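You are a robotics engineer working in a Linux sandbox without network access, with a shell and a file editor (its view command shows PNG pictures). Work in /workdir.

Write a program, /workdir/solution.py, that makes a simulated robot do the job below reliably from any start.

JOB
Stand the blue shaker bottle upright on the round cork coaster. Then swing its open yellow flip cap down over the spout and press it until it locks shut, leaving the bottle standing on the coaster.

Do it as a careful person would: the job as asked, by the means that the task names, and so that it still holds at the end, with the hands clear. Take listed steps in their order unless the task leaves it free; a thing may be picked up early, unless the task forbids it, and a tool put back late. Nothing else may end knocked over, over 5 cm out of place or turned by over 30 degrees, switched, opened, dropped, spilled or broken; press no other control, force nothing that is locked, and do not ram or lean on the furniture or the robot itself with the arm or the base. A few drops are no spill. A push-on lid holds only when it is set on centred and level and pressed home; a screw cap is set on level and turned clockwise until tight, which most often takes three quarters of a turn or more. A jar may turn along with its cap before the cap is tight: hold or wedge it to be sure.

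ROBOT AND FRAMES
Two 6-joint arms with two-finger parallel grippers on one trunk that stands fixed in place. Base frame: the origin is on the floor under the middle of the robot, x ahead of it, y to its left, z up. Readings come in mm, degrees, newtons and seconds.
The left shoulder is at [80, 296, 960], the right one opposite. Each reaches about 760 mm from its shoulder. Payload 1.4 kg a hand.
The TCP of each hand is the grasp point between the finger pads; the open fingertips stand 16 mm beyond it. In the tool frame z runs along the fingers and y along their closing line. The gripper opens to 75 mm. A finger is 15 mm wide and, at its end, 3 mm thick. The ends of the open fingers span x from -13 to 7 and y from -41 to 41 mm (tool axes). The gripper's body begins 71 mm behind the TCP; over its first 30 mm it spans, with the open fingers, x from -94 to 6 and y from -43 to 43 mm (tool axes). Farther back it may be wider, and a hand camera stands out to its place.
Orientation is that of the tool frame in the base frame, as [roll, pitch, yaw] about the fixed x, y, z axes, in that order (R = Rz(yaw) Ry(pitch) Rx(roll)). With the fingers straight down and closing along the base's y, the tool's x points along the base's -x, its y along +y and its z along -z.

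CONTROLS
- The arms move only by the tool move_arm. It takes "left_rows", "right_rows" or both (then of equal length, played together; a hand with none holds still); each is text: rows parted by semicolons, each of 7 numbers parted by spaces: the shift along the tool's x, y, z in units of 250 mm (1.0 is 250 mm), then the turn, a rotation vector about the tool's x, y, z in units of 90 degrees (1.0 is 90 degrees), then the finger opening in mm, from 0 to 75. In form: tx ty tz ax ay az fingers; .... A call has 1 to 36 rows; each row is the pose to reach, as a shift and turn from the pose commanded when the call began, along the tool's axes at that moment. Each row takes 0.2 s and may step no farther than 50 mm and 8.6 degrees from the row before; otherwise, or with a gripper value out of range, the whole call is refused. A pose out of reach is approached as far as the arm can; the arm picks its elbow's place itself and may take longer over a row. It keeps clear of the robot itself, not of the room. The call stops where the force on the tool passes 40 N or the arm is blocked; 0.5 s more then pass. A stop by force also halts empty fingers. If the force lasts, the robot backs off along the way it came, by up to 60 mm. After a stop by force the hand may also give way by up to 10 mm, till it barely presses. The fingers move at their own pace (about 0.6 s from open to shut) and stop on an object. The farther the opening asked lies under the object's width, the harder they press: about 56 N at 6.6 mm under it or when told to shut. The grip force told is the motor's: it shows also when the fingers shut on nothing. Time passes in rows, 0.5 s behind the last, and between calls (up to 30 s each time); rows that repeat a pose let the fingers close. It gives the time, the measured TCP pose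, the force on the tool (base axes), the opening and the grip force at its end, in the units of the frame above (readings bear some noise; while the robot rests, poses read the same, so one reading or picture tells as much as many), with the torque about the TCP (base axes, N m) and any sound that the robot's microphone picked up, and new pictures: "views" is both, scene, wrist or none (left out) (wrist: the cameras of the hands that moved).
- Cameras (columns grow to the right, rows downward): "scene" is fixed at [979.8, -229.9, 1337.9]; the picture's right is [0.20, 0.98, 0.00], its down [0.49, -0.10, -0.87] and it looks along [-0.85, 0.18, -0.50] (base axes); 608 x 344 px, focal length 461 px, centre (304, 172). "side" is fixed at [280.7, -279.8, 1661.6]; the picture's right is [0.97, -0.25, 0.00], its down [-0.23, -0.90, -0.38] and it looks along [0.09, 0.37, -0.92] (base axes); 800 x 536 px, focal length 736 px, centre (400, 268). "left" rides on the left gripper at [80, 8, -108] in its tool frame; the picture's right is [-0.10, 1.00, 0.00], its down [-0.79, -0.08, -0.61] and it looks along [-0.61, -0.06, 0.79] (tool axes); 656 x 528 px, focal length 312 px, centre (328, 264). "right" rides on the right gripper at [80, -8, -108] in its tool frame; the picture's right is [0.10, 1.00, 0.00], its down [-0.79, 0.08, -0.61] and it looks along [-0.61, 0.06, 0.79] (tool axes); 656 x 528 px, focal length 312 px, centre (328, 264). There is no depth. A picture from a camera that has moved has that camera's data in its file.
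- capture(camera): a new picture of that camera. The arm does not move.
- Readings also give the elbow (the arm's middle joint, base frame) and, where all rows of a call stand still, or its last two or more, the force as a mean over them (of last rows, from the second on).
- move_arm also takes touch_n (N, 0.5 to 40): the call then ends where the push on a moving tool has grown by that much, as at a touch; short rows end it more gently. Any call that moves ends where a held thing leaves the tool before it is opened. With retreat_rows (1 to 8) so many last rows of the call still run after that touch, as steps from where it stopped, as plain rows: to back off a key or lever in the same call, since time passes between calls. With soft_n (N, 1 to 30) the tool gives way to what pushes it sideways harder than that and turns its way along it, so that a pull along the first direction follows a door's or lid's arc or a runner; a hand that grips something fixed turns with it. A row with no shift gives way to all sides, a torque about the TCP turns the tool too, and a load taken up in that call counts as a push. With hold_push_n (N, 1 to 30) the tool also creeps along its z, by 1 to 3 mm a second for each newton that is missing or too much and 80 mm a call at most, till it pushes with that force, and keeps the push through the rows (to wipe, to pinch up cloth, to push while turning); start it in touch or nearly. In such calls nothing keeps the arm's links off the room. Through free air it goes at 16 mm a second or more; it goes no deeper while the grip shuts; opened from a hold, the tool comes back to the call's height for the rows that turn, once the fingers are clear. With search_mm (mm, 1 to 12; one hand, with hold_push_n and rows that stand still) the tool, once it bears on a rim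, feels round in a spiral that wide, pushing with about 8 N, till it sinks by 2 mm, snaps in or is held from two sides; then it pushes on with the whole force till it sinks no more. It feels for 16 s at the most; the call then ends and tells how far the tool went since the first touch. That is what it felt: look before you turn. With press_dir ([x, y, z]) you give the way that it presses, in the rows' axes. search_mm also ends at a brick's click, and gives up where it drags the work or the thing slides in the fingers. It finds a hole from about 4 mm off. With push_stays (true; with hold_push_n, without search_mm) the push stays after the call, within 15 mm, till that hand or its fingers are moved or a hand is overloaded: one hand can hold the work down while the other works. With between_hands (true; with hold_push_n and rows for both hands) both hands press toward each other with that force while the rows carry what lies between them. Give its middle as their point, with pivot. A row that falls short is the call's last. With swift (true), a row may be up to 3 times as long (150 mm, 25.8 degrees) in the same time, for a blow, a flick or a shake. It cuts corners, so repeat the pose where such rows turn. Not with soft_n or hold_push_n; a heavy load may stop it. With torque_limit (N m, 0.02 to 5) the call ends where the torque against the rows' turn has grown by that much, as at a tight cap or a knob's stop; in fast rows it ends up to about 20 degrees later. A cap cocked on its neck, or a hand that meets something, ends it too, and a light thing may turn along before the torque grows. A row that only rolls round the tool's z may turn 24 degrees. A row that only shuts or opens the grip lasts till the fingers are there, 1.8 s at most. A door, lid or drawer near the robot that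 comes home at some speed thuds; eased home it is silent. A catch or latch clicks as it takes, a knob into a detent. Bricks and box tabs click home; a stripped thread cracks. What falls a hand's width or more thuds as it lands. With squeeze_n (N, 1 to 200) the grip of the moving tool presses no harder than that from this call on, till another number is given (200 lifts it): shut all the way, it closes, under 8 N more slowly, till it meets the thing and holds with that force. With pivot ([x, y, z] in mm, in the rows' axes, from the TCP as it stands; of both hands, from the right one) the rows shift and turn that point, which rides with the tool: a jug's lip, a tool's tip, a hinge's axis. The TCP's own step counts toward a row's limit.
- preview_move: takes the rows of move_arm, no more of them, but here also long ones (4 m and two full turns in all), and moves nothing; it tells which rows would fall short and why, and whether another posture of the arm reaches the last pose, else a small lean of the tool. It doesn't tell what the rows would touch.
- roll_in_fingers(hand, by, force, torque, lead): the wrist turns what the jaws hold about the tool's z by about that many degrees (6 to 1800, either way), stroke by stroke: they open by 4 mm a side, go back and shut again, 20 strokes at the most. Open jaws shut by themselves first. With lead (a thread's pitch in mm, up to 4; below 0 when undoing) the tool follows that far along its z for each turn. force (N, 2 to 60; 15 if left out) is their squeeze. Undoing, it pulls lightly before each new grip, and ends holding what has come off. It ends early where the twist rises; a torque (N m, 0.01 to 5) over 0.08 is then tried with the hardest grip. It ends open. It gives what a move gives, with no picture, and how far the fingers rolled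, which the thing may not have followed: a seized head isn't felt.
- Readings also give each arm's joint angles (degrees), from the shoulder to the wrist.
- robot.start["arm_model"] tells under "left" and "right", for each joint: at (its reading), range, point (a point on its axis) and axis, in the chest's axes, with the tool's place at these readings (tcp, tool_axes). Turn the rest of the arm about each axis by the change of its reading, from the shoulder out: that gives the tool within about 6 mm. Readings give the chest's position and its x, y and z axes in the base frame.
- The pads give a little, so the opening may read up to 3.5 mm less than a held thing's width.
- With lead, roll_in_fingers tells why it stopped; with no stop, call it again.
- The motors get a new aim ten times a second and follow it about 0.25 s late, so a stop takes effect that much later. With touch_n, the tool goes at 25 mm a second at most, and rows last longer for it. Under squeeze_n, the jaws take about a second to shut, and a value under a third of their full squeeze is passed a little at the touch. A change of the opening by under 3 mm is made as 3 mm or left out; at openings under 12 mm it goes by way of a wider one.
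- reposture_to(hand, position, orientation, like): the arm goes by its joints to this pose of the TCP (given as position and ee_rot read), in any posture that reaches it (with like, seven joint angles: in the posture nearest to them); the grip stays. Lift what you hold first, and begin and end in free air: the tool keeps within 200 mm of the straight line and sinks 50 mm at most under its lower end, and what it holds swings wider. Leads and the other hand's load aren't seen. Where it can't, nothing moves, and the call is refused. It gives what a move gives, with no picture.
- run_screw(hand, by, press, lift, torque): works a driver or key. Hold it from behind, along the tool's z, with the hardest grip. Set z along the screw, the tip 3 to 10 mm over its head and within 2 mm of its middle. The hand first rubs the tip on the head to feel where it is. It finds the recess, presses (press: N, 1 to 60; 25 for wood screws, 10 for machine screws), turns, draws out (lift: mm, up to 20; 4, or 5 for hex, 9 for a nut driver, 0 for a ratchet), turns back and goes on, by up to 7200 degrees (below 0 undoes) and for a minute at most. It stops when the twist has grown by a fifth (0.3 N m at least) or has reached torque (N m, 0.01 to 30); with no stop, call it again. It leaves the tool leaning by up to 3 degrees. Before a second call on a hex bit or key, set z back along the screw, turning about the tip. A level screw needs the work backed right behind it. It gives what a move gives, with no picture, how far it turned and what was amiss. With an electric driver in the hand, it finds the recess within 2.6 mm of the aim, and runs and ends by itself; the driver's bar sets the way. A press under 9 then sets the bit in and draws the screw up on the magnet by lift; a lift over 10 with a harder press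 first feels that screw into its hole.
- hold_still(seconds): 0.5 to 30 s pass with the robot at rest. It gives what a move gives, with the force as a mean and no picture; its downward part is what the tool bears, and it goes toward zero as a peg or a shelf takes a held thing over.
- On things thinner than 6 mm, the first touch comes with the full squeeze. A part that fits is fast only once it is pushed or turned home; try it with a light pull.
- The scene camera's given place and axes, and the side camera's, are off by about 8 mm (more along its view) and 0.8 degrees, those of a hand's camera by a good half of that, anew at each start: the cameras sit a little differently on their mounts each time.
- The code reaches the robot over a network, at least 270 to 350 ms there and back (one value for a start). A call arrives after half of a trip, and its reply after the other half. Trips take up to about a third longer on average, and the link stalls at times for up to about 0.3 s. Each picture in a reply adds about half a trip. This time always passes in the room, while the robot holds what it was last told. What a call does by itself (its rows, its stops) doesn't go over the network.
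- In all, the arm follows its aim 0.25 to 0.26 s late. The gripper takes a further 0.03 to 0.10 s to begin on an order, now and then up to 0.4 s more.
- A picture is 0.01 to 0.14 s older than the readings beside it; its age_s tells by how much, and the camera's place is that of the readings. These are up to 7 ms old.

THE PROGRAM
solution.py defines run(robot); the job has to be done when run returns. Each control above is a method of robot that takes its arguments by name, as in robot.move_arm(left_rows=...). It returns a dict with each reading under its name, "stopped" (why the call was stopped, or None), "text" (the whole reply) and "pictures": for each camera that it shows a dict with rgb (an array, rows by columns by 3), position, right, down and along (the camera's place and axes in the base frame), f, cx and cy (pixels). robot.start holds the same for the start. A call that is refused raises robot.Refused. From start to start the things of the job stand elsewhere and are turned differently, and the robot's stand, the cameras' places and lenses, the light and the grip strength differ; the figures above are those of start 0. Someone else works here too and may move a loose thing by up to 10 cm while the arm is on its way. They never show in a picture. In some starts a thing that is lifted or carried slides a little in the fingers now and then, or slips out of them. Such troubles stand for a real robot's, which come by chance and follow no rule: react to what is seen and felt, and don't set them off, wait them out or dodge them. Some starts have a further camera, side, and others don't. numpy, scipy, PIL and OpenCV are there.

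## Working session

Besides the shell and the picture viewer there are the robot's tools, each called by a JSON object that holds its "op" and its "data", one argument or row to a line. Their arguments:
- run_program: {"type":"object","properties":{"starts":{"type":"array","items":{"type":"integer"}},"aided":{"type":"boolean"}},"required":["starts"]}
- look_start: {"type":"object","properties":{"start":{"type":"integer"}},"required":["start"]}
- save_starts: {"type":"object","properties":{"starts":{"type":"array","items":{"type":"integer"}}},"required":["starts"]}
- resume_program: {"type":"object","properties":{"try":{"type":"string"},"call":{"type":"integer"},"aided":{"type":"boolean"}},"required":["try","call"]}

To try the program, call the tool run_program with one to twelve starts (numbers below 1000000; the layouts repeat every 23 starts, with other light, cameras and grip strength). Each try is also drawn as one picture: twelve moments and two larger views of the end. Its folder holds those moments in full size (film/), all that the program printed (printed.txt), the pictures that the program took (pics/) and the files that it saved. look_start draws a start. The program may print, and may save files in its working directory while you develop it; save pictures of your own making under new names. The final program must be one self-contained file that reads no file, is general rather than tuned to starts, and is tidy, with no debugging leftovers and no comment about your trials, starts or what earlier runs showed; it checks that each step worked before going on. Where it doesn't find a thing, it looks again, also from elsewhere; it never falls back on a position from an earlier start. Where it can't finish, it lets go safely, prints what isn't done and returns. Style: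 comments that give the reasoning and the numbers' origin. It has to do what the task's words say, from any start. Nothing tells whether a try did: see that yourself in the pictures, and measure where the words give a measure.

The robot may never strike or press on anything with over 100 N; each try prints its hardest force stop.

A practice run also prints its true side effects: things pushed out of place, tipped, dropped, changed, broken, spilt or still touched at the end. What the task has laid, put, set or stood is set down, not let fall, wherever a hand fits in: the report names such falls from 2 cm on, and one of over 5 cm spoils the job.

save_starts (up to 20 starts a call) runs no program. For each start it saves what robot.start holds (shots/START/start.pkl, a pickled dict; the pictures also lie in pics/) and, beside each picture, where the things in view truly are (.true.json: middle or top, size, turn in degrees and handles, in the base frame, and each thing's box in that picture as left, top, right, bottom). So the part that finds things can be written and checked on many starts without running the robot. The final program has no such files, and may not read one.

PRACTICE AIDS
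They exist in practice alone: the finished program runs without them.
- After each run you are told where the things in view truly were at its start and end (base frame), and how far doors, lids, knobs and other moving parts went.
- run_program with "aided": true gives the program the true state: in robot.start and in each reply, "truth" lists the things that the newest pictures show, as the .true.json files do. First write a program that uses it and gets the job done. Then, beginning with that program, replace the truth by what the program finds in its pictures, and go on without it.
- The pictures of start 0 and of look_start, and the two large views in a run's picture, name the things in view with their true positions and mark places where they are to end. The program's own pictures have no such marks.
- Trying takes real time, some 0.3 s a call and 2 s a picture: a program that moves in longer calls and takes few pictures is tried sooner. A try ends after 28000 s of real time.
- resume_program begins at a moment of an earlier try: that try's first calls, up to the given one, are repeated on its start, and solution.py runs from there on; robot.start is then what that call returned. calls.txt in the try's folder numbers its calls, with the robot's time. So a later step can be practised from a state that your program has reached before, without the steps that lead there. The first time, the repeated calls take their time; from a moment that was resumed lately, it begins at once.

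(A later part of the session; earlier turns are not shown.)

```bash
cd /workdir/dev && ls -la . src && cat debug.py && cat mk.sh && wc -l src/*.py
```

```text
.:
total 8088
drwxr-xr-x 4 agent agent    4096 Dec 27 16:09 .
drwxr-xr-x 7 agent agent    4096 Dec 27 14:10 ..
-rw-r--r-- 1 agent agent    4033 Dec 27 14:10 base.py
-rw-r--r-- 1 agent agent     916 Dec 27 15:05 cm.py
-rw-r--r-- 1 agent agent     371 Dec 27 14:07 common.py
-rw-r--r-- 1 agent agent     435 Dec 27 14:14 cr2.py
-rw-r--r-- 1 agent agent     917 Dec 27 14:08 crops.py
-rw-r--r-- 1 agent agent     838 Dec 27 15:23 data.py
-rw-r--r-- 1 agent agent    3634 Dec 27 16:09 debug.py
-rw-r--r-- 1 agent agent     933 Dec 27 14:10 ex1.py
-rw-r--r-- 1 agent agent     985 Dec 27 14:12 ex2.py
-rw-r--r-- 1 agent agent     908 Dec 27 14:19 ex3.py
-rw-r--r-- 1 agent agent    2364 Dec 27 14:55 ex4.py
-rw-r--r-- 1 agent agent    1068 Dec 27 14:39 fing.py
-rw-r--r-- 1 agent agent    1538 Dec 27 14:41 fing2.py
-rw-r--r-- 1 agent agent     853 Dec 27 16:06 lib.py
-rw-r--r-- 1 agent agent 2377979 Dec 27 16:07 m.png
-rw-r--r-- 1 agent agent  664593 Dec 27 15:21 m1.png
-rw-r--r-- 1 agent agent 2372327 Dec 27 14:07 m_scene.png
-rw-r--r-- 1 agent agent 2673579 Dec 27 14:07 m_side.png
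-rwxr-xr-x 1 agent agent      55 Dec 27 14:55 mk.sh
-rw-r--r-- 1 agent agent    2122 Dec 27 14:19 model.py
-rw-r--r-- 1 agent agent     946 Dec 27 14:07 mont.py
-rw-r--r-- 1 agent agent    4211 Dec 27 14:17 ov.py
-rw-r--r-- 1 agent agent    2202 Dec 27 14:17 poses.pkl
-rw-r--r-- 1 agent agent    2849 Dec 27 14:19 shape.pkl
-rw-r--r-- 1 agent agent    1753 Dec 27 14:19 shape.py
-rw-r--r-- 1 agent agent    1277 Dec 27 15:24 shape2.pkl
-rw-r--r-- 1 agent agent    4363 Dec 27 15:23 shape2.py
-rw-r--r-- 1 agent agent     555 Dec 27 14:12 showlog.py
-rw-r--r-- 1 agent agent    1649 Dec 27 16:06 sl.py
drwxr-xr-x 2 agent agent    4096 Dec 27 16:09 src
drwxr-xr-x 2 agent agent    4096 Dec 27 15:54 src_v1
-rw-r--r-- 1 agent agent    1261 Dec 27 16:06 t1.py
-rw-r--r-- 1 agent agent    1806 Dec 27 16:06 t10.py
-rw-r--r-- 1 agent agent     581 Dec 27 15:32 t11.py
-rw-r--r-- 1 agent agent     686 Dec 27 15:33 t12.py
-rw-r--r-- 1 agent agent    1864 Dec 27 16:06 t13.py
-rw-r--r-- 1 agent agent    1734 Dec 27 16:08 t14.py
-rw-r--r-- 1 agent agent    1264 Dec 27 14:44 t2.py
-rw-r--r-- 1 agent agent    1148 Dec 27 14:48 t3.py
-rw-r--r-- 1 agent agent     604 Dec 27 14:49 t4.py
-rw-r--r-- 1 agent agent     653 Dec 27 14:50 t5.py
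-rw-r--r-- 1 agent agent     347 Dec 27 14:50 t6.py
-rw-r--r-- 1 agent agent     765 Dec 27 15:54 t7.py
-rw-r--r-- 1 agent agent     311 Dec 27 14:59 t8.py
-rw-r--r-- 1 agent agent     303 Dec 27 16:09 t9.py

src:
total 80
drwxr-xr-x 2 agent agent  4096 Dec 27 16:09 .
drwxr-xr-x 4 agent agent  4096 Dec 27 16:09 ..
-rw-r--r-- 1 agent agent  8880 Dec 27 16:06 1_geometry.py
-rw-r--r-- 1 agent agent 23063 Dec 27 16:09 2_vision.py
-rw-r--r-- 1 agent agent  5940 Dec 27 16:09 3_arm.py
-rw-r--r-- 1 agent agent  7026 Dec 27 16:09 4_plan.py
-rw-r--r-- 1 agent agent 18218 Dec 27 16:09 5_job.py


# ---- development only
import pickle, time as _time
np.set_printoptions(suppress=True, precision=1, linewidth=170)
LOG = []
def _truth(r):
    t = r.get('truth')
    if not t: return {}
    return {x['name']: x for x in (t['things'] if isinstance(t, dict) else t)}
def tline(r):
    T = _truth(r); o = ''
    if 'shaker bottle' in T:
        b = T['shaker bottle']; o += ' B%s tilt%s yaw%s' % (b['centre'], b['tilt'], b['yaw'])
    if 'shaker lid' in T: o += ' L%s' % T['shaker lid']['centre']
    if 'flip cap' in T: o += ' cap%s' % T['flip cap']['now']
    if 'coaster' in T: o += ' C%s' % T['coaster']['centre']
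    return o.replace('.0', '')
class Spy:
    def __init__(s, robot): s.r = robot; s.start = robot.start; s.Refused = robot.Refused; s.n = 0; s.last = robot.start
    def __getattr__(s, name):
        def call(**kw):
            r = getattr(s.r, name)(**kw); s.n += 1; s.last = r
            LOG.append((name, s.n, kw, r))
            if name in ('move_arm', 'hold_still'):
                h = 'left' if 'left_rows' in kw else 'right'
                extra = [l for l in r['text'].split('\n') if not l.startswith(('clock', 'left', 'right', 'chest'))]
                print('#%d t%.0f %s p%s F%s w%.1f' % (s.n, r['clock'], h[0], np.array(r[h + '_position']), np.array(r[h + '_wrist_force']), r[h + '_gripper_width']), r['stopped'] or '', ' | '.join(extra), tline(r))
            return r
        return call
def _wrap(name):
    inner = globals()[name]
    def outer(view, *a, **k):
        s = inner(view, *a, **k)
        LOG.append((name, view.rgb, view.frame.copy(), view.focal, view.centre, view.hidden.copy(), [x if not isinstance(x, list) else None for x in a], {q: v for q, v in k.items() if q != 'in_front'}, None if s is None else tuple(s)))
        print('  ', len(LOG) - 1, name, 'none' if s is None else '%s yaw %.0f lean %.1f cap %.1f q %.2f %.2f' % (s.frame[:3, 3], heading(s.frame[:3, 0]), lean(s.frame), s.cap, s.edges, s.colours))
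        return s
    globals()[name] = outer
_wrap('find_bottle'); _wrap('find_coaster')
_vinit = View.__init__
def _vi(self, picture, **k):
    _vinit(self, picture, **k); self.rgb = picture['rgb']
View.__init__ = _vi
def _trace(owner, name, show):
    inner = getattr(owner, name) if owner else globals()[name]
    def outer(*a, **k):
        if show is None: print('>>', name, *[x for x in a[1:] if not isinstance(x, np.ndarray) or x.ndim == 1])
        r = inner(*a, **k)
        if show: print('  =', name, show(a, r))
        return r
    setattr(owner, name, outer) if owner else globals().__setitem__(name, outer)
for _n in 'grasp sink_round_spout lift carry set_down release swing_cap press_cap let_go'.split(): _trace(Job, _n, None)
_trace(Job, 'tip_error', lambda a, r: r)
_trace(Job, 'look_round', lambda a, r: r and '%s %s off %s cap %.0f' % (a[0].bottle[:3, 3], a[0].coaster, a[0].offset, a[0].cap))
_trace(Job, 'offset_while_held', lambda a, r: r)
_trace(Job, 'check_hang', lambda a, r: '%s lean %.1f' % (apply(a[0].in_hand, [SPOUT_X, 0, SPOUT_TOP]), lean(a[0].bottle)))
_trace(Arm, 'calibrate', lambda a, r: '%s %.2f' % (a[0].hand, a[0].calibration))
_trace(None, 'offset_in', lambda a, r: r and 'f%.0f %s err %.1f' % (a[0].focal, r.value, r.error))
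for _n in 'plan_carry plan_press'.split(): _trace(None, _n, lambda a, r: r)
_run = run
def run(robot):
    import builtins
    global print
    out = open('trace.txt', 'w')
    def print(*a):
        builtins.print(*a, file=out, flush=True)
        if a and isinstance(a[0], str) and a[0][:1].isupper(): builtins.print(*a)
    try: _run(Spy(robot))
    finally: pickle.dump(LOG, open('log.pkl', 'wb'))
#!/bin/bash
cd /workdir/dev; cat "$@" > ../solution.py
  219 src/1_geometry.py
  429 src/2_vision.py
  117 src/3_arm.py
  150 src/4_plan.py
  396 src/5_job.py
 1311 total
```

```bash
cd /workdir/dev && cat src/1_geometry.py src/2_vision.py
```

```text
"""Stand the shaker bottle on the cork coaster, then shut and lock its flip cap.

The bottle is wider than the jaws everywhere but close to its foot, where the
hand and its camera do not fit over the table, so the right hand takes it by
the spout. The left hand only lends its camera, to watch the coaster.

The arms are soft and lie some degrees from where they are read. Every fine
move is therefore made relative to a 3-D model of the bottle that is fitted to
a fresh picture of the hand's camera. Units: mm, degrees, newtons.
"""
from collections import namedtuple
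from contextlib import suppress
from functools import lru_cache

import cv2
import numpy as np
from scipy.spatial import ConvexHull
from scipy.spatial.transform import Rotation


class Mishap(Exception):
    """A step did not work; the text says why. The job backs off, looks and tries again."""


# ------------------------------------------------------------------ geometry

UP = np.array([0.0, 0.0, 1.0])


def turn(vector):
    """Rotation matrix of a rotation vector in degrees."""
    return Rotation.from_rotvec(vector, degrees=True).as_matrix()


def turn_of(matrix):
    return Rotation.from_matrix(matrix).as_rotvec(degrees=True)


def about_y(angle):
    c, s = np.cos(np.radians(angle)), np.sin(np.radians(angle))
    return np.array([[c, 0, s], [0, 1, 0], [-s, 0, c]])


def about_z(angle):
    c, s = np.cos(np.radians(angle)), np.sin(np.radians(angle))
    return np.array([[c, -s, 0], [s, c, 0], [0, 0, 1]])


def pose(rotation=np.eye(3), place=(0, 0, 0)):
    matrix = np.eye(4)
    matrix[:3, :3], matrix[:3, 3] = rotation, place
    return matrix


def inverse(frame):
    return pose(frame[:3, :3].T, -frame[:3, :3].T @ frame[:3, 3])


def apply(frame, points):
    return np.asarray(points, float) @ frame[:3, :3].T + frame[:3, 3]


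def shifted(frame, shift):
    return pose(frame[:3, :3], frame[:3, 3] + shift)


def between(first, last, share):
    rotation = turn(share * turn_of(last[:3, :3] @ first[:3, :3].T)) @ first[:3, :3]
    return pose(rotation, first[:3, 3] + share * (last[:3, 3] - first[:3, 3]))


def length(vector):
    return float(np.linalg.norm(vector))


def heading(vector):
    return float(np.degrees(np.arctan2(vector[1], vector[0])))


def wrap(angle):
    return (angle + 180) % 360 - 180


def lean(frame):
    """Angle between a frame's z and the vertical."""
    return float(np.degrees(np.arccos(np.clip(frame[2, 2], -1, 1))))


def upright(frame):
    return pose(about_z(heading(frame[:3, 0])), frame[:3, 3])


def hand_axes(azimuth, tilt):
    """Tool axes with level jaws: the fingers point `tilt` off straight down, toward `azimuth`."""
    return about_z(azimuth) @ about_y(-tilt) @ np.diag([-1.0, 1.0, -1.0])


class Solid:
    """A convex piece, kept both as corners and as face planes."""

    def __init__(self, *corners, colour=None, hinged=False):
        self.corners = np.vstack(corners).astype(float)
        planes = ConvexHull(self.corners).equations
        self.planes = planes[np.unique(planes.round(3), axis=0, return_index=True)[1]]
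        self.colour, self.hinged = colour, hinged

    def distance(self, points):
        """Lower bound of each point's distance; below zero inside."""
        return (points @ self.planes[:, :3].T + self.planes[:, 3]).max(axis=-1)

    def skin(self, spacing=4.0):
        """Points all over the faces."""
        shares = np.array([[a, b, 12 - a - b] for a in range(13) for b in range(13 - a)]) / 12
        points = (shares @ self.corners[ConvexHull(self.corners).simplices]).reshape(-1, 3)
        return points[np.unique((points / spacing).round(), axis=0, return_index=True)[1]]

    def crossing(self, eye, points):
        """For sight lines from eye (0) to points (1): which meet the piece, and where first."""
        slope = (points - eye) @ self.planes[:, :3].T + 1e-9
        at = -(self.planes[:, :3] @ eye + self.planes[:, 3]) / slope
        enter = np.where(slope < 0, at, -np.inf).max(axis=1)
        return enter < np.where(slope > 0, at, np.inf).min(axis=1), enter


def ring(radius, z, count=32, x=0.0):
    angles = np.arange(count) * 2 * np.pi / count
    radius *= 1 + (np.pi / count) ** 2 / 3  # so that the polygon's mean radius is the circle's
    return np.c_[x + radius * np.cos(angles), radius * np.sin(angles), np.full(count, z)]


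def box(xs, ys, zs):
    return np.array([[x, y, z] for x in xs for y in ys for z in zs], float)


def rod(start, end, radius):
    ball = np.vstack([ring(0.9 * radius, 0.55 * radius, 6), ring(0.9 * radius, -0.55 * radius, 6),
                      box([0], [0], [-radius, radius])])
    return np.vstack([ball + start, ball + end])


# -------------------------------------------------------- the things' shapes
# Sizes are measured from close pictures of the things. Bottle frame: origin in
# the middle of the foot, z up, x from the hinge toward the spout. Cap frame:
# origin on the hinge, with the bottle's axes when the cap is shut.

LID_MIDDLE = np.array([0.0, 0.0, 170.0])
SPOUT_X, SPOUT_RADIUS, SPOUT_TOP = 21.2, 12.1, 197.3
DOME_AT_SPOUT = 187.2           # height of the lid beside the spout
HINGE = np.array([-25.1, 0.0, 196.0])
CAP_BACK = 8.1                  # the cap's outer face, from the hinge
CAP_OPEN = 120.0                # where an open cap usually stands; it is measured anew
CAP_WIDEST = 140.0              # the hinge's stop
BOTTLE_TOP = 266.0              # with the cap straight up
COASTER_RADIUS, COASTER_HEIGHT = 50.0, 6.0
TABLE_GUESS = 705.0             # only seeds the searches; heights used for moves are measured


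def bottle_pieces():
    def lathed(*profile):
        return [ring(radius, z) for radius, z in profile]

    barrel = ring(4.5, 0.0, 10)[:, [0, 2, 1]]
    # The carry loop lies back from the hinge, rising by 14 degrees.
    half = [(2.0, 16.9), (17.6, 17.8), (25.1, 16.0), (31.1, 11.0), (34.3, 4.0)]
    loop = [HINGE + about_y(14.4) @ [-out, side, 0]
            for out, side in half + [(out, -side) for out, side in half[::-1]]]
    return [
        Solid(*lathed((27, 0), (31, 4), (41.2, 152)), colour="blue"),
        Solid(*lathed((47.7, 150.3), (48.5, 151.3), (48.5, 170.4), (47.3, 172.2)), colour="grey"),
        Solid(*lathed((44.9, 172.6), (41, 177.4), (35, 182.7), (27, 185.6), (17, 188.2), (6, 188.8)),
              colour="grey"),
        Solid(ring(SPOUT_RADIUS, 180, 20, SPOUT_X), ring(SPOUT_RADIUS, SPOUT_TOP, 20, SPOUT_X),
              colour="grey"),
        *[Solid(HINGE + box([-6.2, 6.2], [side * 11.2, side * 13.7], [-11, 4.7]), colour="grey")
          for side in (-1, 1)],
        # The cap: head, collar, neck and hinge barrel.
        Solid(ring(17.2, 2.2, 20, 46.1), ring(16.5, CAP_BACK, 20, 46.1), ring(16.2, 2.8, 16, 52.5),
              ring(15.7, CAP_BACK, 16, 52.5), box([12.4], [-9.4, 9.4], [2.6, CAP_BACK]),
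              colour="yellow", hinged=True),
        Solid(ring(14.8, -4.3, 20, 46.1), ring(15.1, 4, 20, 46.1), colour="yellow", hinged=True),
        Solid(box([-3, 14.4], [-9.4, 9.4], [2.6, CAP_BACK]), colour="yellow", hinged=True),
        Solid(barrel + [0, 9.4, 0], barrel - [0, 9.4, 0], colour="yellow", hinged=True),
        *[Solid(rod(a, b, 2.7), colour="yellow") for a, b in zip(loop, loop[1:])],
    ]


BOTTLE = bottle_pieces()
BODY, SPOUT = BOTTLE[:3], BOTTLE[3]  # the body with the plain lid is round about its axis
COASTER = Solid(ring(COASTER_RADIUS, 0, 48), ring(COASTER_RADIUS, COASTER_HEIGHT, 48), colour="cork")


def cap_frame(angle):
    return pose(about_y(-angle), HINGE)


# The hand, in the tool frame. A finger's outline as its camera sees it runs down the
# far edge of the pad, over the tip and up the outer flank; y counts from the pad.
FINGER_OUTLINE = np.array([[-49.9, 2.4, -35], [-24.9, 0.6, -5], [-5.2, 0, 16], [6, 0, 16],
                           [6, 2.9, 16], [6, 7.5, -10.2], [6, 20.2, -41.5]])
FINGER_TIP = np.array([6.0, 0.0, 16.0])  # the corner that is lowest when the hand is tilted
PALM = Solid(box([-94, 6], [-55, 55], [-101, -71]))
CAMERA_BODY = Solid(box([55, 105], [-35, 35], [-135, -88]))


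@lru_cache(maxsize=None)
def finger_pieces(opening):
    tip = np.vstack([FINGER_OUTLINE[1:6], [[-5.2, 2.9, 16], [-28, 4, -10], [6, 0, -10]]])
    root = np.vstack([tip[tip[:, 2] < 0], [FINGER_OUTLINE[6], [-94, 0, -71], [-94, 8, -71],
                                           [6, 0, -71], [6, 21, -71]]])
    return [Solid((piece + [0, opening / 2, 0]) * [1, side, 1])
            for side in (-1, 1) for piece in (tip, root)]


def camera_mount(hand):
    """The hand camera's nominal pose in the tool frame (columns: right, down, along)."""
    side = 1 if hand == "right" else -1
    axes = np.array([[0.097 * side, 0.995, 0], [-0.787, 0.077 * side, -0.612],
                     [-0.609, 0.059 * side, 0.791]]).T
    return pose(Rotation.from_matrix(axes).as_matrix(), [80, -8 * side, -108])


# -------------------------------------------------------------------- vision

# A thing found in a picture: its pose in the base frame as that camera has it, the cap's
# angle, the share of its outline that lies on edges and the share of its colours that agree.
Sighting = namedtuple("Sighting", "frame cap edges colours")


def ramp(value, low, high):
    return np.clip((value - low) / (high - low), 0, 1)


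def sample(image, pixels):
    pixels = pixels.astype(np.float32)
    return cv2.remap(image, pixels[..., 0], pixels[..., 1], cv2.INTER_LINEAR,
                     borderMode=cv2.BORDER_REPLICATE)


class View:
    """A picture with its camera's pose and, for each colour, how well each pixel matches it."""

    def __init__(self, picture, aim_error=0.8):
        self.aim_error = aim_error  # degrees by which the camera's given axes are off
        axes = np.array([picture["right"], picture["down"], picture["along"]], float).T
        self.frame = pose(Rotation.from_matrix(axes).as_matrix(), picture["position"])
        self.focal, self.centre = picture["f"], np.array([picture["cx"], picture["cy"]], float)
        rgb = picture["rgb"].astype(np.float32)
        self.size = np.array(rgb.shape[1::-1])
        # The root evens out the contrast of edges between bright and dim parts.
        self.image = 16 * np.sqrt(cv2.GaussianBlur(rgb, (0, 0), 0.7) + 4)
        self.hidden = np.zeros(rgb.shape[:2], np.uint8)

        # Colours go by contrasts between channels, which brightness does not change.
        r, g, b = cv2.GaussianBlur(rgb, (0, 0), 0.9).transpose(2, 0, 1) + 4
        red_green, green_blue, red_blue = (r - g) / (r + g), (g - b) / (g + b), (r - b) / (r + b)
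        yellow = ramp(green_blue, 0.22, 0.34) * ramp(red_green, 0.0, 0.04) * ramp(-red_green, -0.3, -0.24)
        blue = ramp(-green_blue, 0.05, 0.14) * ramp(-red_blue, 0.0, 0.1)
        grey = (ramp(-red_blue, -0.09, -0.03) * ramp(red_green, -0.16, -0.09) * (1 - blue))
        self.match = {"yellow": yellow, "blue": blue, "grey": grey}
        # Cork has nearly the wood's hue but is lighter and warmer: that shows in red less blue.
        self.warmth = np.log(np.maximum(r - b, 0) + 8) * (1 - 0.3 * yellow)
        self.cork_hue = ramp(red_green, 0.02, 0.06) * ramp(-red_green, -0.27, -0.21) * (1 - yellow)

    @property
    def eye(self):
        return self.frame[:3, 3]

    def depth(self, points):
        return (np.asarray(points, float) - self.eye) @ self.frame[:3, 2]

    def doubt(self, point):
        """By how much this camera may misplace a point, in mm."""
        return 8 + np.radians(self.aim_error) * length(point - self.eye)

    def project(self, points):
        local = apply(inverse(self.frame), points)
        return self.centre + self.focal * local[..., :2] / np.maximum(local[..., 2:], 1)

    def ray(self, pixel):
        """Sight line through a pixel, scaled to unit depth."""
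        return self.frame[:3, :3] @ np.r_[(pixel - self.centre) / self.focal, 1]

    def free(self, pixels):
        """Which pixels are in the picture and not behind the camera's own hand."""
        inside = ((pixels > 3) & (pixels < self.size - 4)).all(axis=-1)
        column, row = np.moveaxis(np.clip(pixels, 0, self.size - 1).astype(int), -1, 0)
        return inside & (self.hidden[row, column] == 0)

    def mask_hand(self, tool, opening):
        for piece in finger_pieces(round(opening)) + [PALM]:
            hull = cv2.convexHull(self.project(apply(tool, piece.corners)).astype(np.int32))
            cv2.fillConvexPoly(self.hidden, hull, 1)
        self.hidden = cv2.dilate(self.hidden, np.ones((7, 7), np.uint8))

    def edges_near(self, pixels, normals, spread, colours=None):
        """Along each normal, the offset of the likeliest edge and a weight from 0 to 1.

        An edge counts more if it is strong, near (spread, in pixels) and has the
        expected colour on its inner side only.
        """
        steps = np.arange(-np.ceil(2.5 * spread) - 2, np.ceil(2.5 * spread) + 2.1, 0.5)
        line = pixels[:, None] + steps[None, :, None] * normals[:, None]
        along = normals[:, None, ::-1] * [1, -1]
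        profile = sum(sample(self.image, line + k * along) for k in (-1, 0, 1)) / 3
        strength = np.linalg.norm(profile[:, 5:-3] - profile[:, 3:-5], axis=2)
        steps = steps[4:-4]
        weight = strength / (strength + 8) * np.exp(-0.5 * (steps / spread) ** 2)
        weight[:, 1:-1] *= (strength[:, 1:-1] >= strength[:, 2:]) & (strength[:, 1:-1] > strength[:, :-2])
        weight[:, [0, -1]] = 0
        for colour in set(colours) if colours is not None else ():
            rows = colours == colour
            if colour == "cork":
                warmth = sample(self.warmth, line[rows])
                weight[rows] *= ramp(warmth[:, :-8] - warmth[:, 8:], 0.1, 0.4)
                continue
            match = sample(self.match[colour], line[rows])
            inner, step = match[:, :-8], ramp(match[:, :-8] - match[:, 8:], 0, 0.6)
            # The grey lid often stands before other grey things.
            weight[rows] *= (0.1 + 0.55 * inner + 0.35 * step) if colour == "grey" else 0.2 + 0.8 * step
        rows, best = np.arange(len(pixels)), weight.argmax(axis=1).clip(1, len(steps) - 2)
        before, peak, after = (strength[rows, best + k] for k in (-1, 0, 1))
        offset = steps[best] + 0.25 * np.clip((before - after) / (before - 2 * peak + after - 1e-6), -1, 1)
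        return offset, weight[rows, best]


def placed(frame, cap):
    """The bottle's pieces with their poses. A cap of None leaves out all that a holding hand hides."""
    if cap is None:
        return [(piece, frame) for piece in BODY]
    hinged = frame @ cap_frame(cap)
    return [(piece, hinged if piece.hinged else frame) for piece in BOTTLE]


def outline(view, solids, in_front=()):
    """The visible outline of placed solids: points, their pixels, outward normals and pieces."""
    drawn = [view.project(apply(frame, piece.corners)) for piece, frame in solids]
    spacing = np.clip(np.ptp(np.vstack(drawn), axis=0).max() / 70, 1.5, 3.5)
    points, normals, owners = [], [], []
< truncated lines 339-370 >
...t = weight / (1 + (offset / spread) ** 2) / max(spread, 1.0) ** 2
    prior = 1 / np.square(sigmas)
    return np.linalg.solve(slopes.T @ (slopes * weight[:, None]) + np.diag(prior),
                           slopes.T @ (weight * offset) + prior * pull)


def normal_slopes(view, points, pixels, normals, motions):
    """Pixels that each outline point moves along its normal under each small motion."""
    return np.stack([((view.project(points + 0.01 * motion) - pixels) * normals).sum(axis=1) * 100
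                     for motion in motions], axis=1)


def paint(view, frame, cap, corner, scale, shape):
    """Masks of the bottle's colours in a window of the picture, drawn from back to front."""
    solids = placed(frame, cap)
    corners = [apply(at, piece.corners) for piece, at in solids]
    order = [0, 1, 2] + sorted(range(3, len(solids)), key=lambda k: -view.depth(corners[k].mean(axis=0)))
    names = ["blue", "grey", "yellow"]
    labels = np.zeros(shape, np.uint8)
    for k in order:
        pixels = ((view.project(corners[k]) - corner) * scale * 16).clip(-1e6, 1e6).astype(np.int32)
        cv2.fillConvexPoly(labels, cv2.convexHull(pixels), names.index(solids[k][0].colour) + 1, shift=4)
    return {name: labels == k + 1 for k, name in enumerate(names)}


def colour_gains(view, frame):
    """How much a pixel of each colour tells.

    The small cap carries the yaw, so it counts most; grey is common and counts little.
    Seen from above, the clear blue body takes on the table's colour and tells nothing.
    """
    sight = apply(frame, LID_MIDDLE) - view.eye
    return {"yellow": 4.0, "grey": 0.7, "blue": ramp(length(sight[:2]) / length(sight), 0.5, 0.85)}


def colour_agreement(view, frame, cap):
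    """The share of the model's colours that the picture bears out; the yellow must be there."""
    masks, gains = paint(view, frame, cap, np.zeros(2), 1, view.hidden.shape), colour_gains(view, frame)
    matches = {colour: view.match[colour][mask & (view.hidden == 0)] for colour, mask in masks.items()}
    overall = (sum(gains[colour] * match.sum() for colour, match in matches.items())
               / (1 + sum(gains[colour] * match.size for colour, match in matches.items())))
    if cap is None:
        return float(overall)
    # Glare can bleach most of the cap, so a small part of it is enough.
    return float(min(overall, 0.33 + matches["yellow"].mean()) if matches["yellow"].size > 30 else 0)


def fit_bottle(view, frame, cap, spread, expected, tilt_sigma=4.0, yaw_sigma=None, cap_sigma=6.0):
    """Fit the bottle's pose and the cap's angle to the edges near a first guess.

    The sigmas say how far its tilt and yaw may be from the expected pose's (None: any
    yaw), and its cap from the angle given.
    """
    sigmas = np.array([tilt_sigma, tilt_sigma, yaw_sigma or 15, 30, 30, 30, cap_sigma])
    edges, opened = 0.0, 0.0
    for spread in np.r_[np.geomspace(spread, 1.0, 9), 1.0, 1.0]:
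        solids = placed(frame, cap)
        points, pixels, normals, owners = outline(view, solids)
        if len(points) < 40:
            return Sighting(frame, cap, 0.0, 0.0)
        colours = np.array([piece.colour for piece in BOTTLE])[owners]
        hinged = np.array([piece.hinged for piece in BOTTLE])[owners]
        offset, weight = view.edges_near(pixels, normals, spread, colours)
        middle = apply(frame, LID_MIDDLE)
        tolerance = max(1.0, 0.6 * view.focal / view.depth(middle))  # a pixel, or the model's 0.6 mm
        edges = float(np.mean((np.abs(offset) < tolerance) & (weight > 0.12)))
        motions = [np.cross(np.radians(e), points - middle) for e in np.eye(3)] + list(np.eye(3))
        motions.append(np.cross(np.radians(-frame[:3, 1]), points - apply(frame, HINGE)) * hinged[:, None])
        pull = np.r_[np.degrees(np.cross(frame[:3, 2], expected[:3, 2]))[:2],
                     wrap(heading(expected[:3, 0]) - heading(frame[:3, 0])) if yaw_sigma else 0,
                     0, 0, 0, -opened]
        step = robust_step(normal_slopes(view, points, pixels, normals, motions),
                           offset, weight, spread, pull, sigmas)
        rotation = turn(step[:3])
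        frame = pose(rotation, middle - rotation @ middle + step[3:6]) @ frame
        if cap is not None:
            cap, opened = cap + step[6], opened + step[6]
    return Sighting(frame, cap, edges, colour_agreement(view, frame, cap))


def colour_search(view, frame, cap, reach, yaws, zooms):
    """Slide coloured outlines of the bottle over the picture, up to `reach` mm from a guess.

    Returns (score, pose) for each yaw offset, best first.
    """
    middle = apply(frame, LID_MIDDLE)
    depth = view.depth(middle)
    if depth < 60:
        return []
    per_mm = view.focal / depth
    scale = min(1.0, 0.4 / per_mm)  # the lid is then about 40 px wide
    half, slide = int(185 * per_mm * scale), int(reach * per_mm * scale) + 1
    corner = view.project(middle) - half / scale
    warp = np.c_[np.eye(2) * scale, slide - corner * scale]
    side = 2 * (half + slide)
    # A pixel counts for or against a colour; hidden pixels count for nothing.
    evidence = {}
    for colour, gain in colour_gains(view, frame).items():
        votes = gain * (view.match[colour] - (0.5 if colour == "grey" else 0.35)) * (view.hidden == 0)
        votes = cv2.GaussianBlur(votes.astype(np.float32), (0, 0), 0.4 / scale)
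        evidence[colour] = cv2.warpAffine(votes, warp, (side, side))
    results = []
    for yaw in yaws:
        options = []
        for zoom in zooms:
            centre = view.eye + (middle - view.eye) / zoom
            rotation = frame[:3, :3] @ about_z(yaw)
            masks = paint(view, pose(rotation, centre - rotation @ LID_MIDDLE), cap, corner, scale,
                          (2 * half, 2 * half))
            score = sum(cv2.matchTemplate(evidence[colour], mask.astype(np.float32), cv2.TM_CCORR)
                        for colour, mask in masks.items())
            _, best, _, at = cv2.minMaxLoc(score)
            pixel = view.project(middle) + (np.array(at) - slide) / scale
            centre = view.eye + view.ray(pixel) * depth / zoom
            options.append((best, pose(rotation, centre - rotation @ LID_MIDDLE)))
        results.append(max(options, key=lambda option: option[0]))
    return sorted(results, key=lambda result: -result[0])


def merit(sighting):
    return sighting.edges + 0.5 * sighting.colours if sighting else 0.0


def sure(sighting):
    """So good a fit that no other guess need be tried."""
    return sighting is not None and sighting.edges > 0.72 and sighting.colours > 0.7


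def likeliest_cap(view, frame):
    """The cap's angle at which the model covers the most yellow."""
    votes = (view.match["yellow"] - 0.2) * (view.hidden == 0)
    return max(np.arange(0, CAP_WIDEST + 1, 10), key=lambda cap: votes[
        paint(view, frame, cap, np.zeros(2), 1, votes.shape)["yellow"]].sum())


def find_bottle(view, guess, cap, reach, deeper=None, **priors):
    """The bottle within `reach` mm of a guess of its pose (`deeper` along the sight line), or None."""
    any_yaw = not priors.get("yaw_sigma")
    yaws = np.arange(0, 360, 20) if any_yaw else (-15, 0, 15)
    depth = max(view.depth(apply(guess, LID_MIDDLE)), 60)
    zoom = min((deeper or reach) / depth, 0.45)
    zooms = np.exp(np.linspace(-zoom, zoom, 7 if zoom > 0.25 else 3))
    spread = np.clip(4 * view.focal / depth, 2.0, 6.0)

    def fit(frame, angle):
        return fit_bottle(view, frame, angle, spread, guess, **priors)

    fits = [] if any_yaw else [fit(guess, cap)]
    for _, frame in colour_search(view, guess, cap, reach, yaws, zooms)[:4 if any_yaw else 2]:
        # Once more from the new place, where the perspective is right.
        fits += [fit(frame, cap) for _, frame in colour_search(view, frame, cap, 12, [0], (0.96, 1, 1.04))]
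    if not fits:
        return None
    best = max(fits, key=merit)
    best = max(best, fit(best.frame, best.cap), key=merit)
    if cap is not None and not sure(best):  # the cap may stand otherwise than was thought
        best = max(best, fit(best.frame, likeliest_cap(view, best.frame)), key=merit)
    return best if best.edges > 0.58 and best.colours > 0.45 else None


def in_work_area(place):
    """Roughly what the arms can reach, in front of the robot."""
    return 150 < place[0] < 900 and abs(place[1]) < 550


def spot_bottle(view, table, cap):
    """The bottle anywhere on the table, starting from the yellow patches in the picture."""
    patches = ((view.match["yellow"] > 0.5) & (view.hidden == 0)).astype(np.uint8)
    _, _, stats, centres = cv2.connectedComponentsWithStats(cv2.dilate(patches, np.ones((3, 3), np.uint8)))
    found = []
    for k in 1 + np.argsort(-stats[1:, cv2.CC_STAT_AREA])[:5]:
        ray = view.ray(centres[k])
        depth = (table + apply(cap_frame(cap), [30, 0, 0])[2] - view.eye[2]) / ray[2]
        if ray[2] > -0.3 * length(ray):
            # A flat sight line tells no distance, but the patch's size (about 38 mm square) does.
            depth = 38 * view.focal / np.sqrt(stats[k, cv2.CC_STAT_AREA])
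        place = view.eye + ray * depth
        size = np.sqrt(stats[k, cv2.CC_STAT_AREA]) * depth / view.focal
        if depth > 0 and in_work_area(place) and 15 < size < 80:
            sighting = find_bottle(view, pose(place=[*place[:2], table]), cap, 90, tilt_sigma=2)
            if sighting and abs(sighting.frame[2, 3] - table) < 70:
                found.append(sighting)
    return max(found, key=merit, default=None)


def fit_coaster(view, frame, spread=3.0, depth_sigma=30.0, in_front=()):
    """Fit the coaster's place to the edges near a guess; its tilt stays as given.

    depth_sigma says how far it may leave the plane of the guess.
    """
    first, edges = frame, 0.0
    for spread in np.r_[np.geomspace(spread, 1.0, 6), 1.0]:
        points, pixels, normals, _ = outline(view, [(COASTER, frame)], in_front)
        if len(points) < 20:
            return Sighting(frame, 0.0, 0.0, 0.0)
        offset, weight = view.edges_near(pixels, normals, spread, np.full(len(points), "cork"))
        on_edge = (np.abs(offset) < 1.3) & (weight > 0.12)
        # Counted by directions, so that a short arc or a straight edge cannot pass for a disc.
        sectors = (np.arctan2(*apply(inverse(frame), points[on_edge])[:, :2].T) * 12 / np.pi) // 1
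        edges = len(set(sectors)) / 24 * np.sqrt(on_edge.mean())
        pull = [0, 0, apply(inverse(frame), first[:3, 3])[2]]
        step = robust_step(normal_slopes(view, points, pixels, normals, frame[:3, :3].T),
                           offset, weight, spread, pull, [30, 30, depth_sigma])
        frame = frame @ pose(place=step)
    inner = view.project(apply(frame, apply(inverse(frame), points[on_edge]) * [0.85, 0.85, 1]))
    return Sighting(frame, 0.0, edges, float(sample(view.cork_hue, inner[None]).mean()) if len(inner) else 0.0)


def find_coaster(view, guess, reach, depth_sigma=30.0, in_front=(), least=0.5):
    """The coaster within `reach` mm of a guess, in the guess's plane, or None.

    The picture is first redrawn as seen from above, where the coaster is a warm disc.
    """
    cell, margin = 2.5, COASTER_RADIUS + 20
    axis = np.arange(-reach - margin, reach + margin, cell)
    grid = apply(guess, np.dstack([*np.meshgrid(axis, axis), np.full((len(axis),) * 2, COASTER_HEIGHT)]))
    pixels = view.project(grid)
    usable = (view.free(pixels) & (view.depth(grid) > 50)).astype(np.float32)
    warmth = cv2.GaussianBlur(sample(view.warmth, pixels), (0, 0), 1)
    hue = sample(view.cork_hue, pixels) * usable
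    score = np.zeros_like(warmth)
    for direction in ring(1 / cell, 0, 24)[:, :2]:
        def moved(image, radius):
            return cv2.warpAffine(image, np.c_[np.eye(2), -direction * radius], image.shape)
        inner, outer = COASTER_RADIUS - 9, COASTER_RADIUS + 11
        score += (ramp(moved(warmth, inner) - moved(warmth, outer), 0.15, 0.5)
                  * moved(hue, inner) * moved(usable, outer)) / 24
    score = cv2.GaussianBlur(score, (0, 0), 1.5)
    fits = []
    for _ in range(3):
        _, best, _, (column, row) = cv2.minMaxLoc(score)
        if best < 0.25:
            break
        cv2.circle(score, (column, row), int(30 / cell), 0, -1)
        frame = guess @ pose(place=[axis[column], axis[row], 0])
        spread = np.clip(6 * view.focal / view.depth(frame[:3, 3]), 2, 6)
        fit = fit_coaster(view, frame, spread, depth_sigma, in_front)
        if fit.edges > least and fit.colours > 0.6 and in_work_area(fit.frame[:3, 3]):
            fits.append(fit)
    return max(fits, key=merit, default=None)


def finger_edges(opening):
    """Points and tangents along both fingers' outlines, in the tool frame."""
    points, tangents = [], []
    for side in (-1, 1):
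        corners = (FINGER_OUTLINE + [0, opening / 2, 0]) * [1, side, 1]
        for a, b, count in zip(corners, corners[1:], (14, 14, 5, 3, 14, 16)):
            points.append(a + (b - a) * ((np.arange(count) + 0.5) / count)[:, None])
            tangents.append(np.tile((b - a) / length(b - a), (count, 1)))
    return np.vstack(points), np.vstack(tangents)


def fit_fingers(view, nominal, opening):
    """The tool's true pose by its fingers' outline, and the share of that outline on edges."""
    outline_points, tangents = finger_edges(opening)

    def drawn(tool):
        pixels = view.project(apply(tool, outline_points))
        normals = (view.project(apply(tool, outline_points + tangents)) - pixels)[:, ::-1] * [1, -1]
        return pixels, normals / np.linalg.norm(normals, axis=1, keepdims=True)

    # The camera's mount is off by up to 15 mm, most along its view: first try a grid of
    # shifts for the one that lays the outline across the strongest contrast.
    across, deep = np.arange(-14, 14.1, 1.0), np.arange(-22, 22.1, 2.0)
    shifts = np.array([[x, y, z] for z in deep for y in across for x in across]) @ view.frame[:3, :3].T
    pixels, normals = view.project(apply(nominal, outline_points) + shifts[:, None]), drawn(nominal)[1]
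    contrast = np.linalg.norm(sample(view.image, pixels + 2 * normals)
                              - sample(view.image, pixels - 2 * normals), axis=2)
    error = np.r_[0, 0, 0, shifts[(contrast / (contrast + 15)).sum(axis=1).argmax()] @ nominal[:3, :3]]
    for spread in (3, 2, 2, 1.5, 1.5, 1, 1, 1):
        tool = nominal @ pose(turn(error[:3]), error[3:])
        points, axes = apply(tool, outline_points), tool[:3, :3].T
        pixels, normals = drawn(tool)
        offset, weight = view.edges_near(pixels, normals, spread)
        motions = [np.cross(np.radians(axis), points - tool[:3, 3]) for axis in axes] + list(axes)
        error = error + robust_step(normal_slopes(view, points, pixels, normals, motions),
                                    offset, weight, spread, -error, [1, 1, 1, 8, 8, 8])
    return tool, float(np.mean((np.abs(offset) < 1) & (weight > 0.15)))
```

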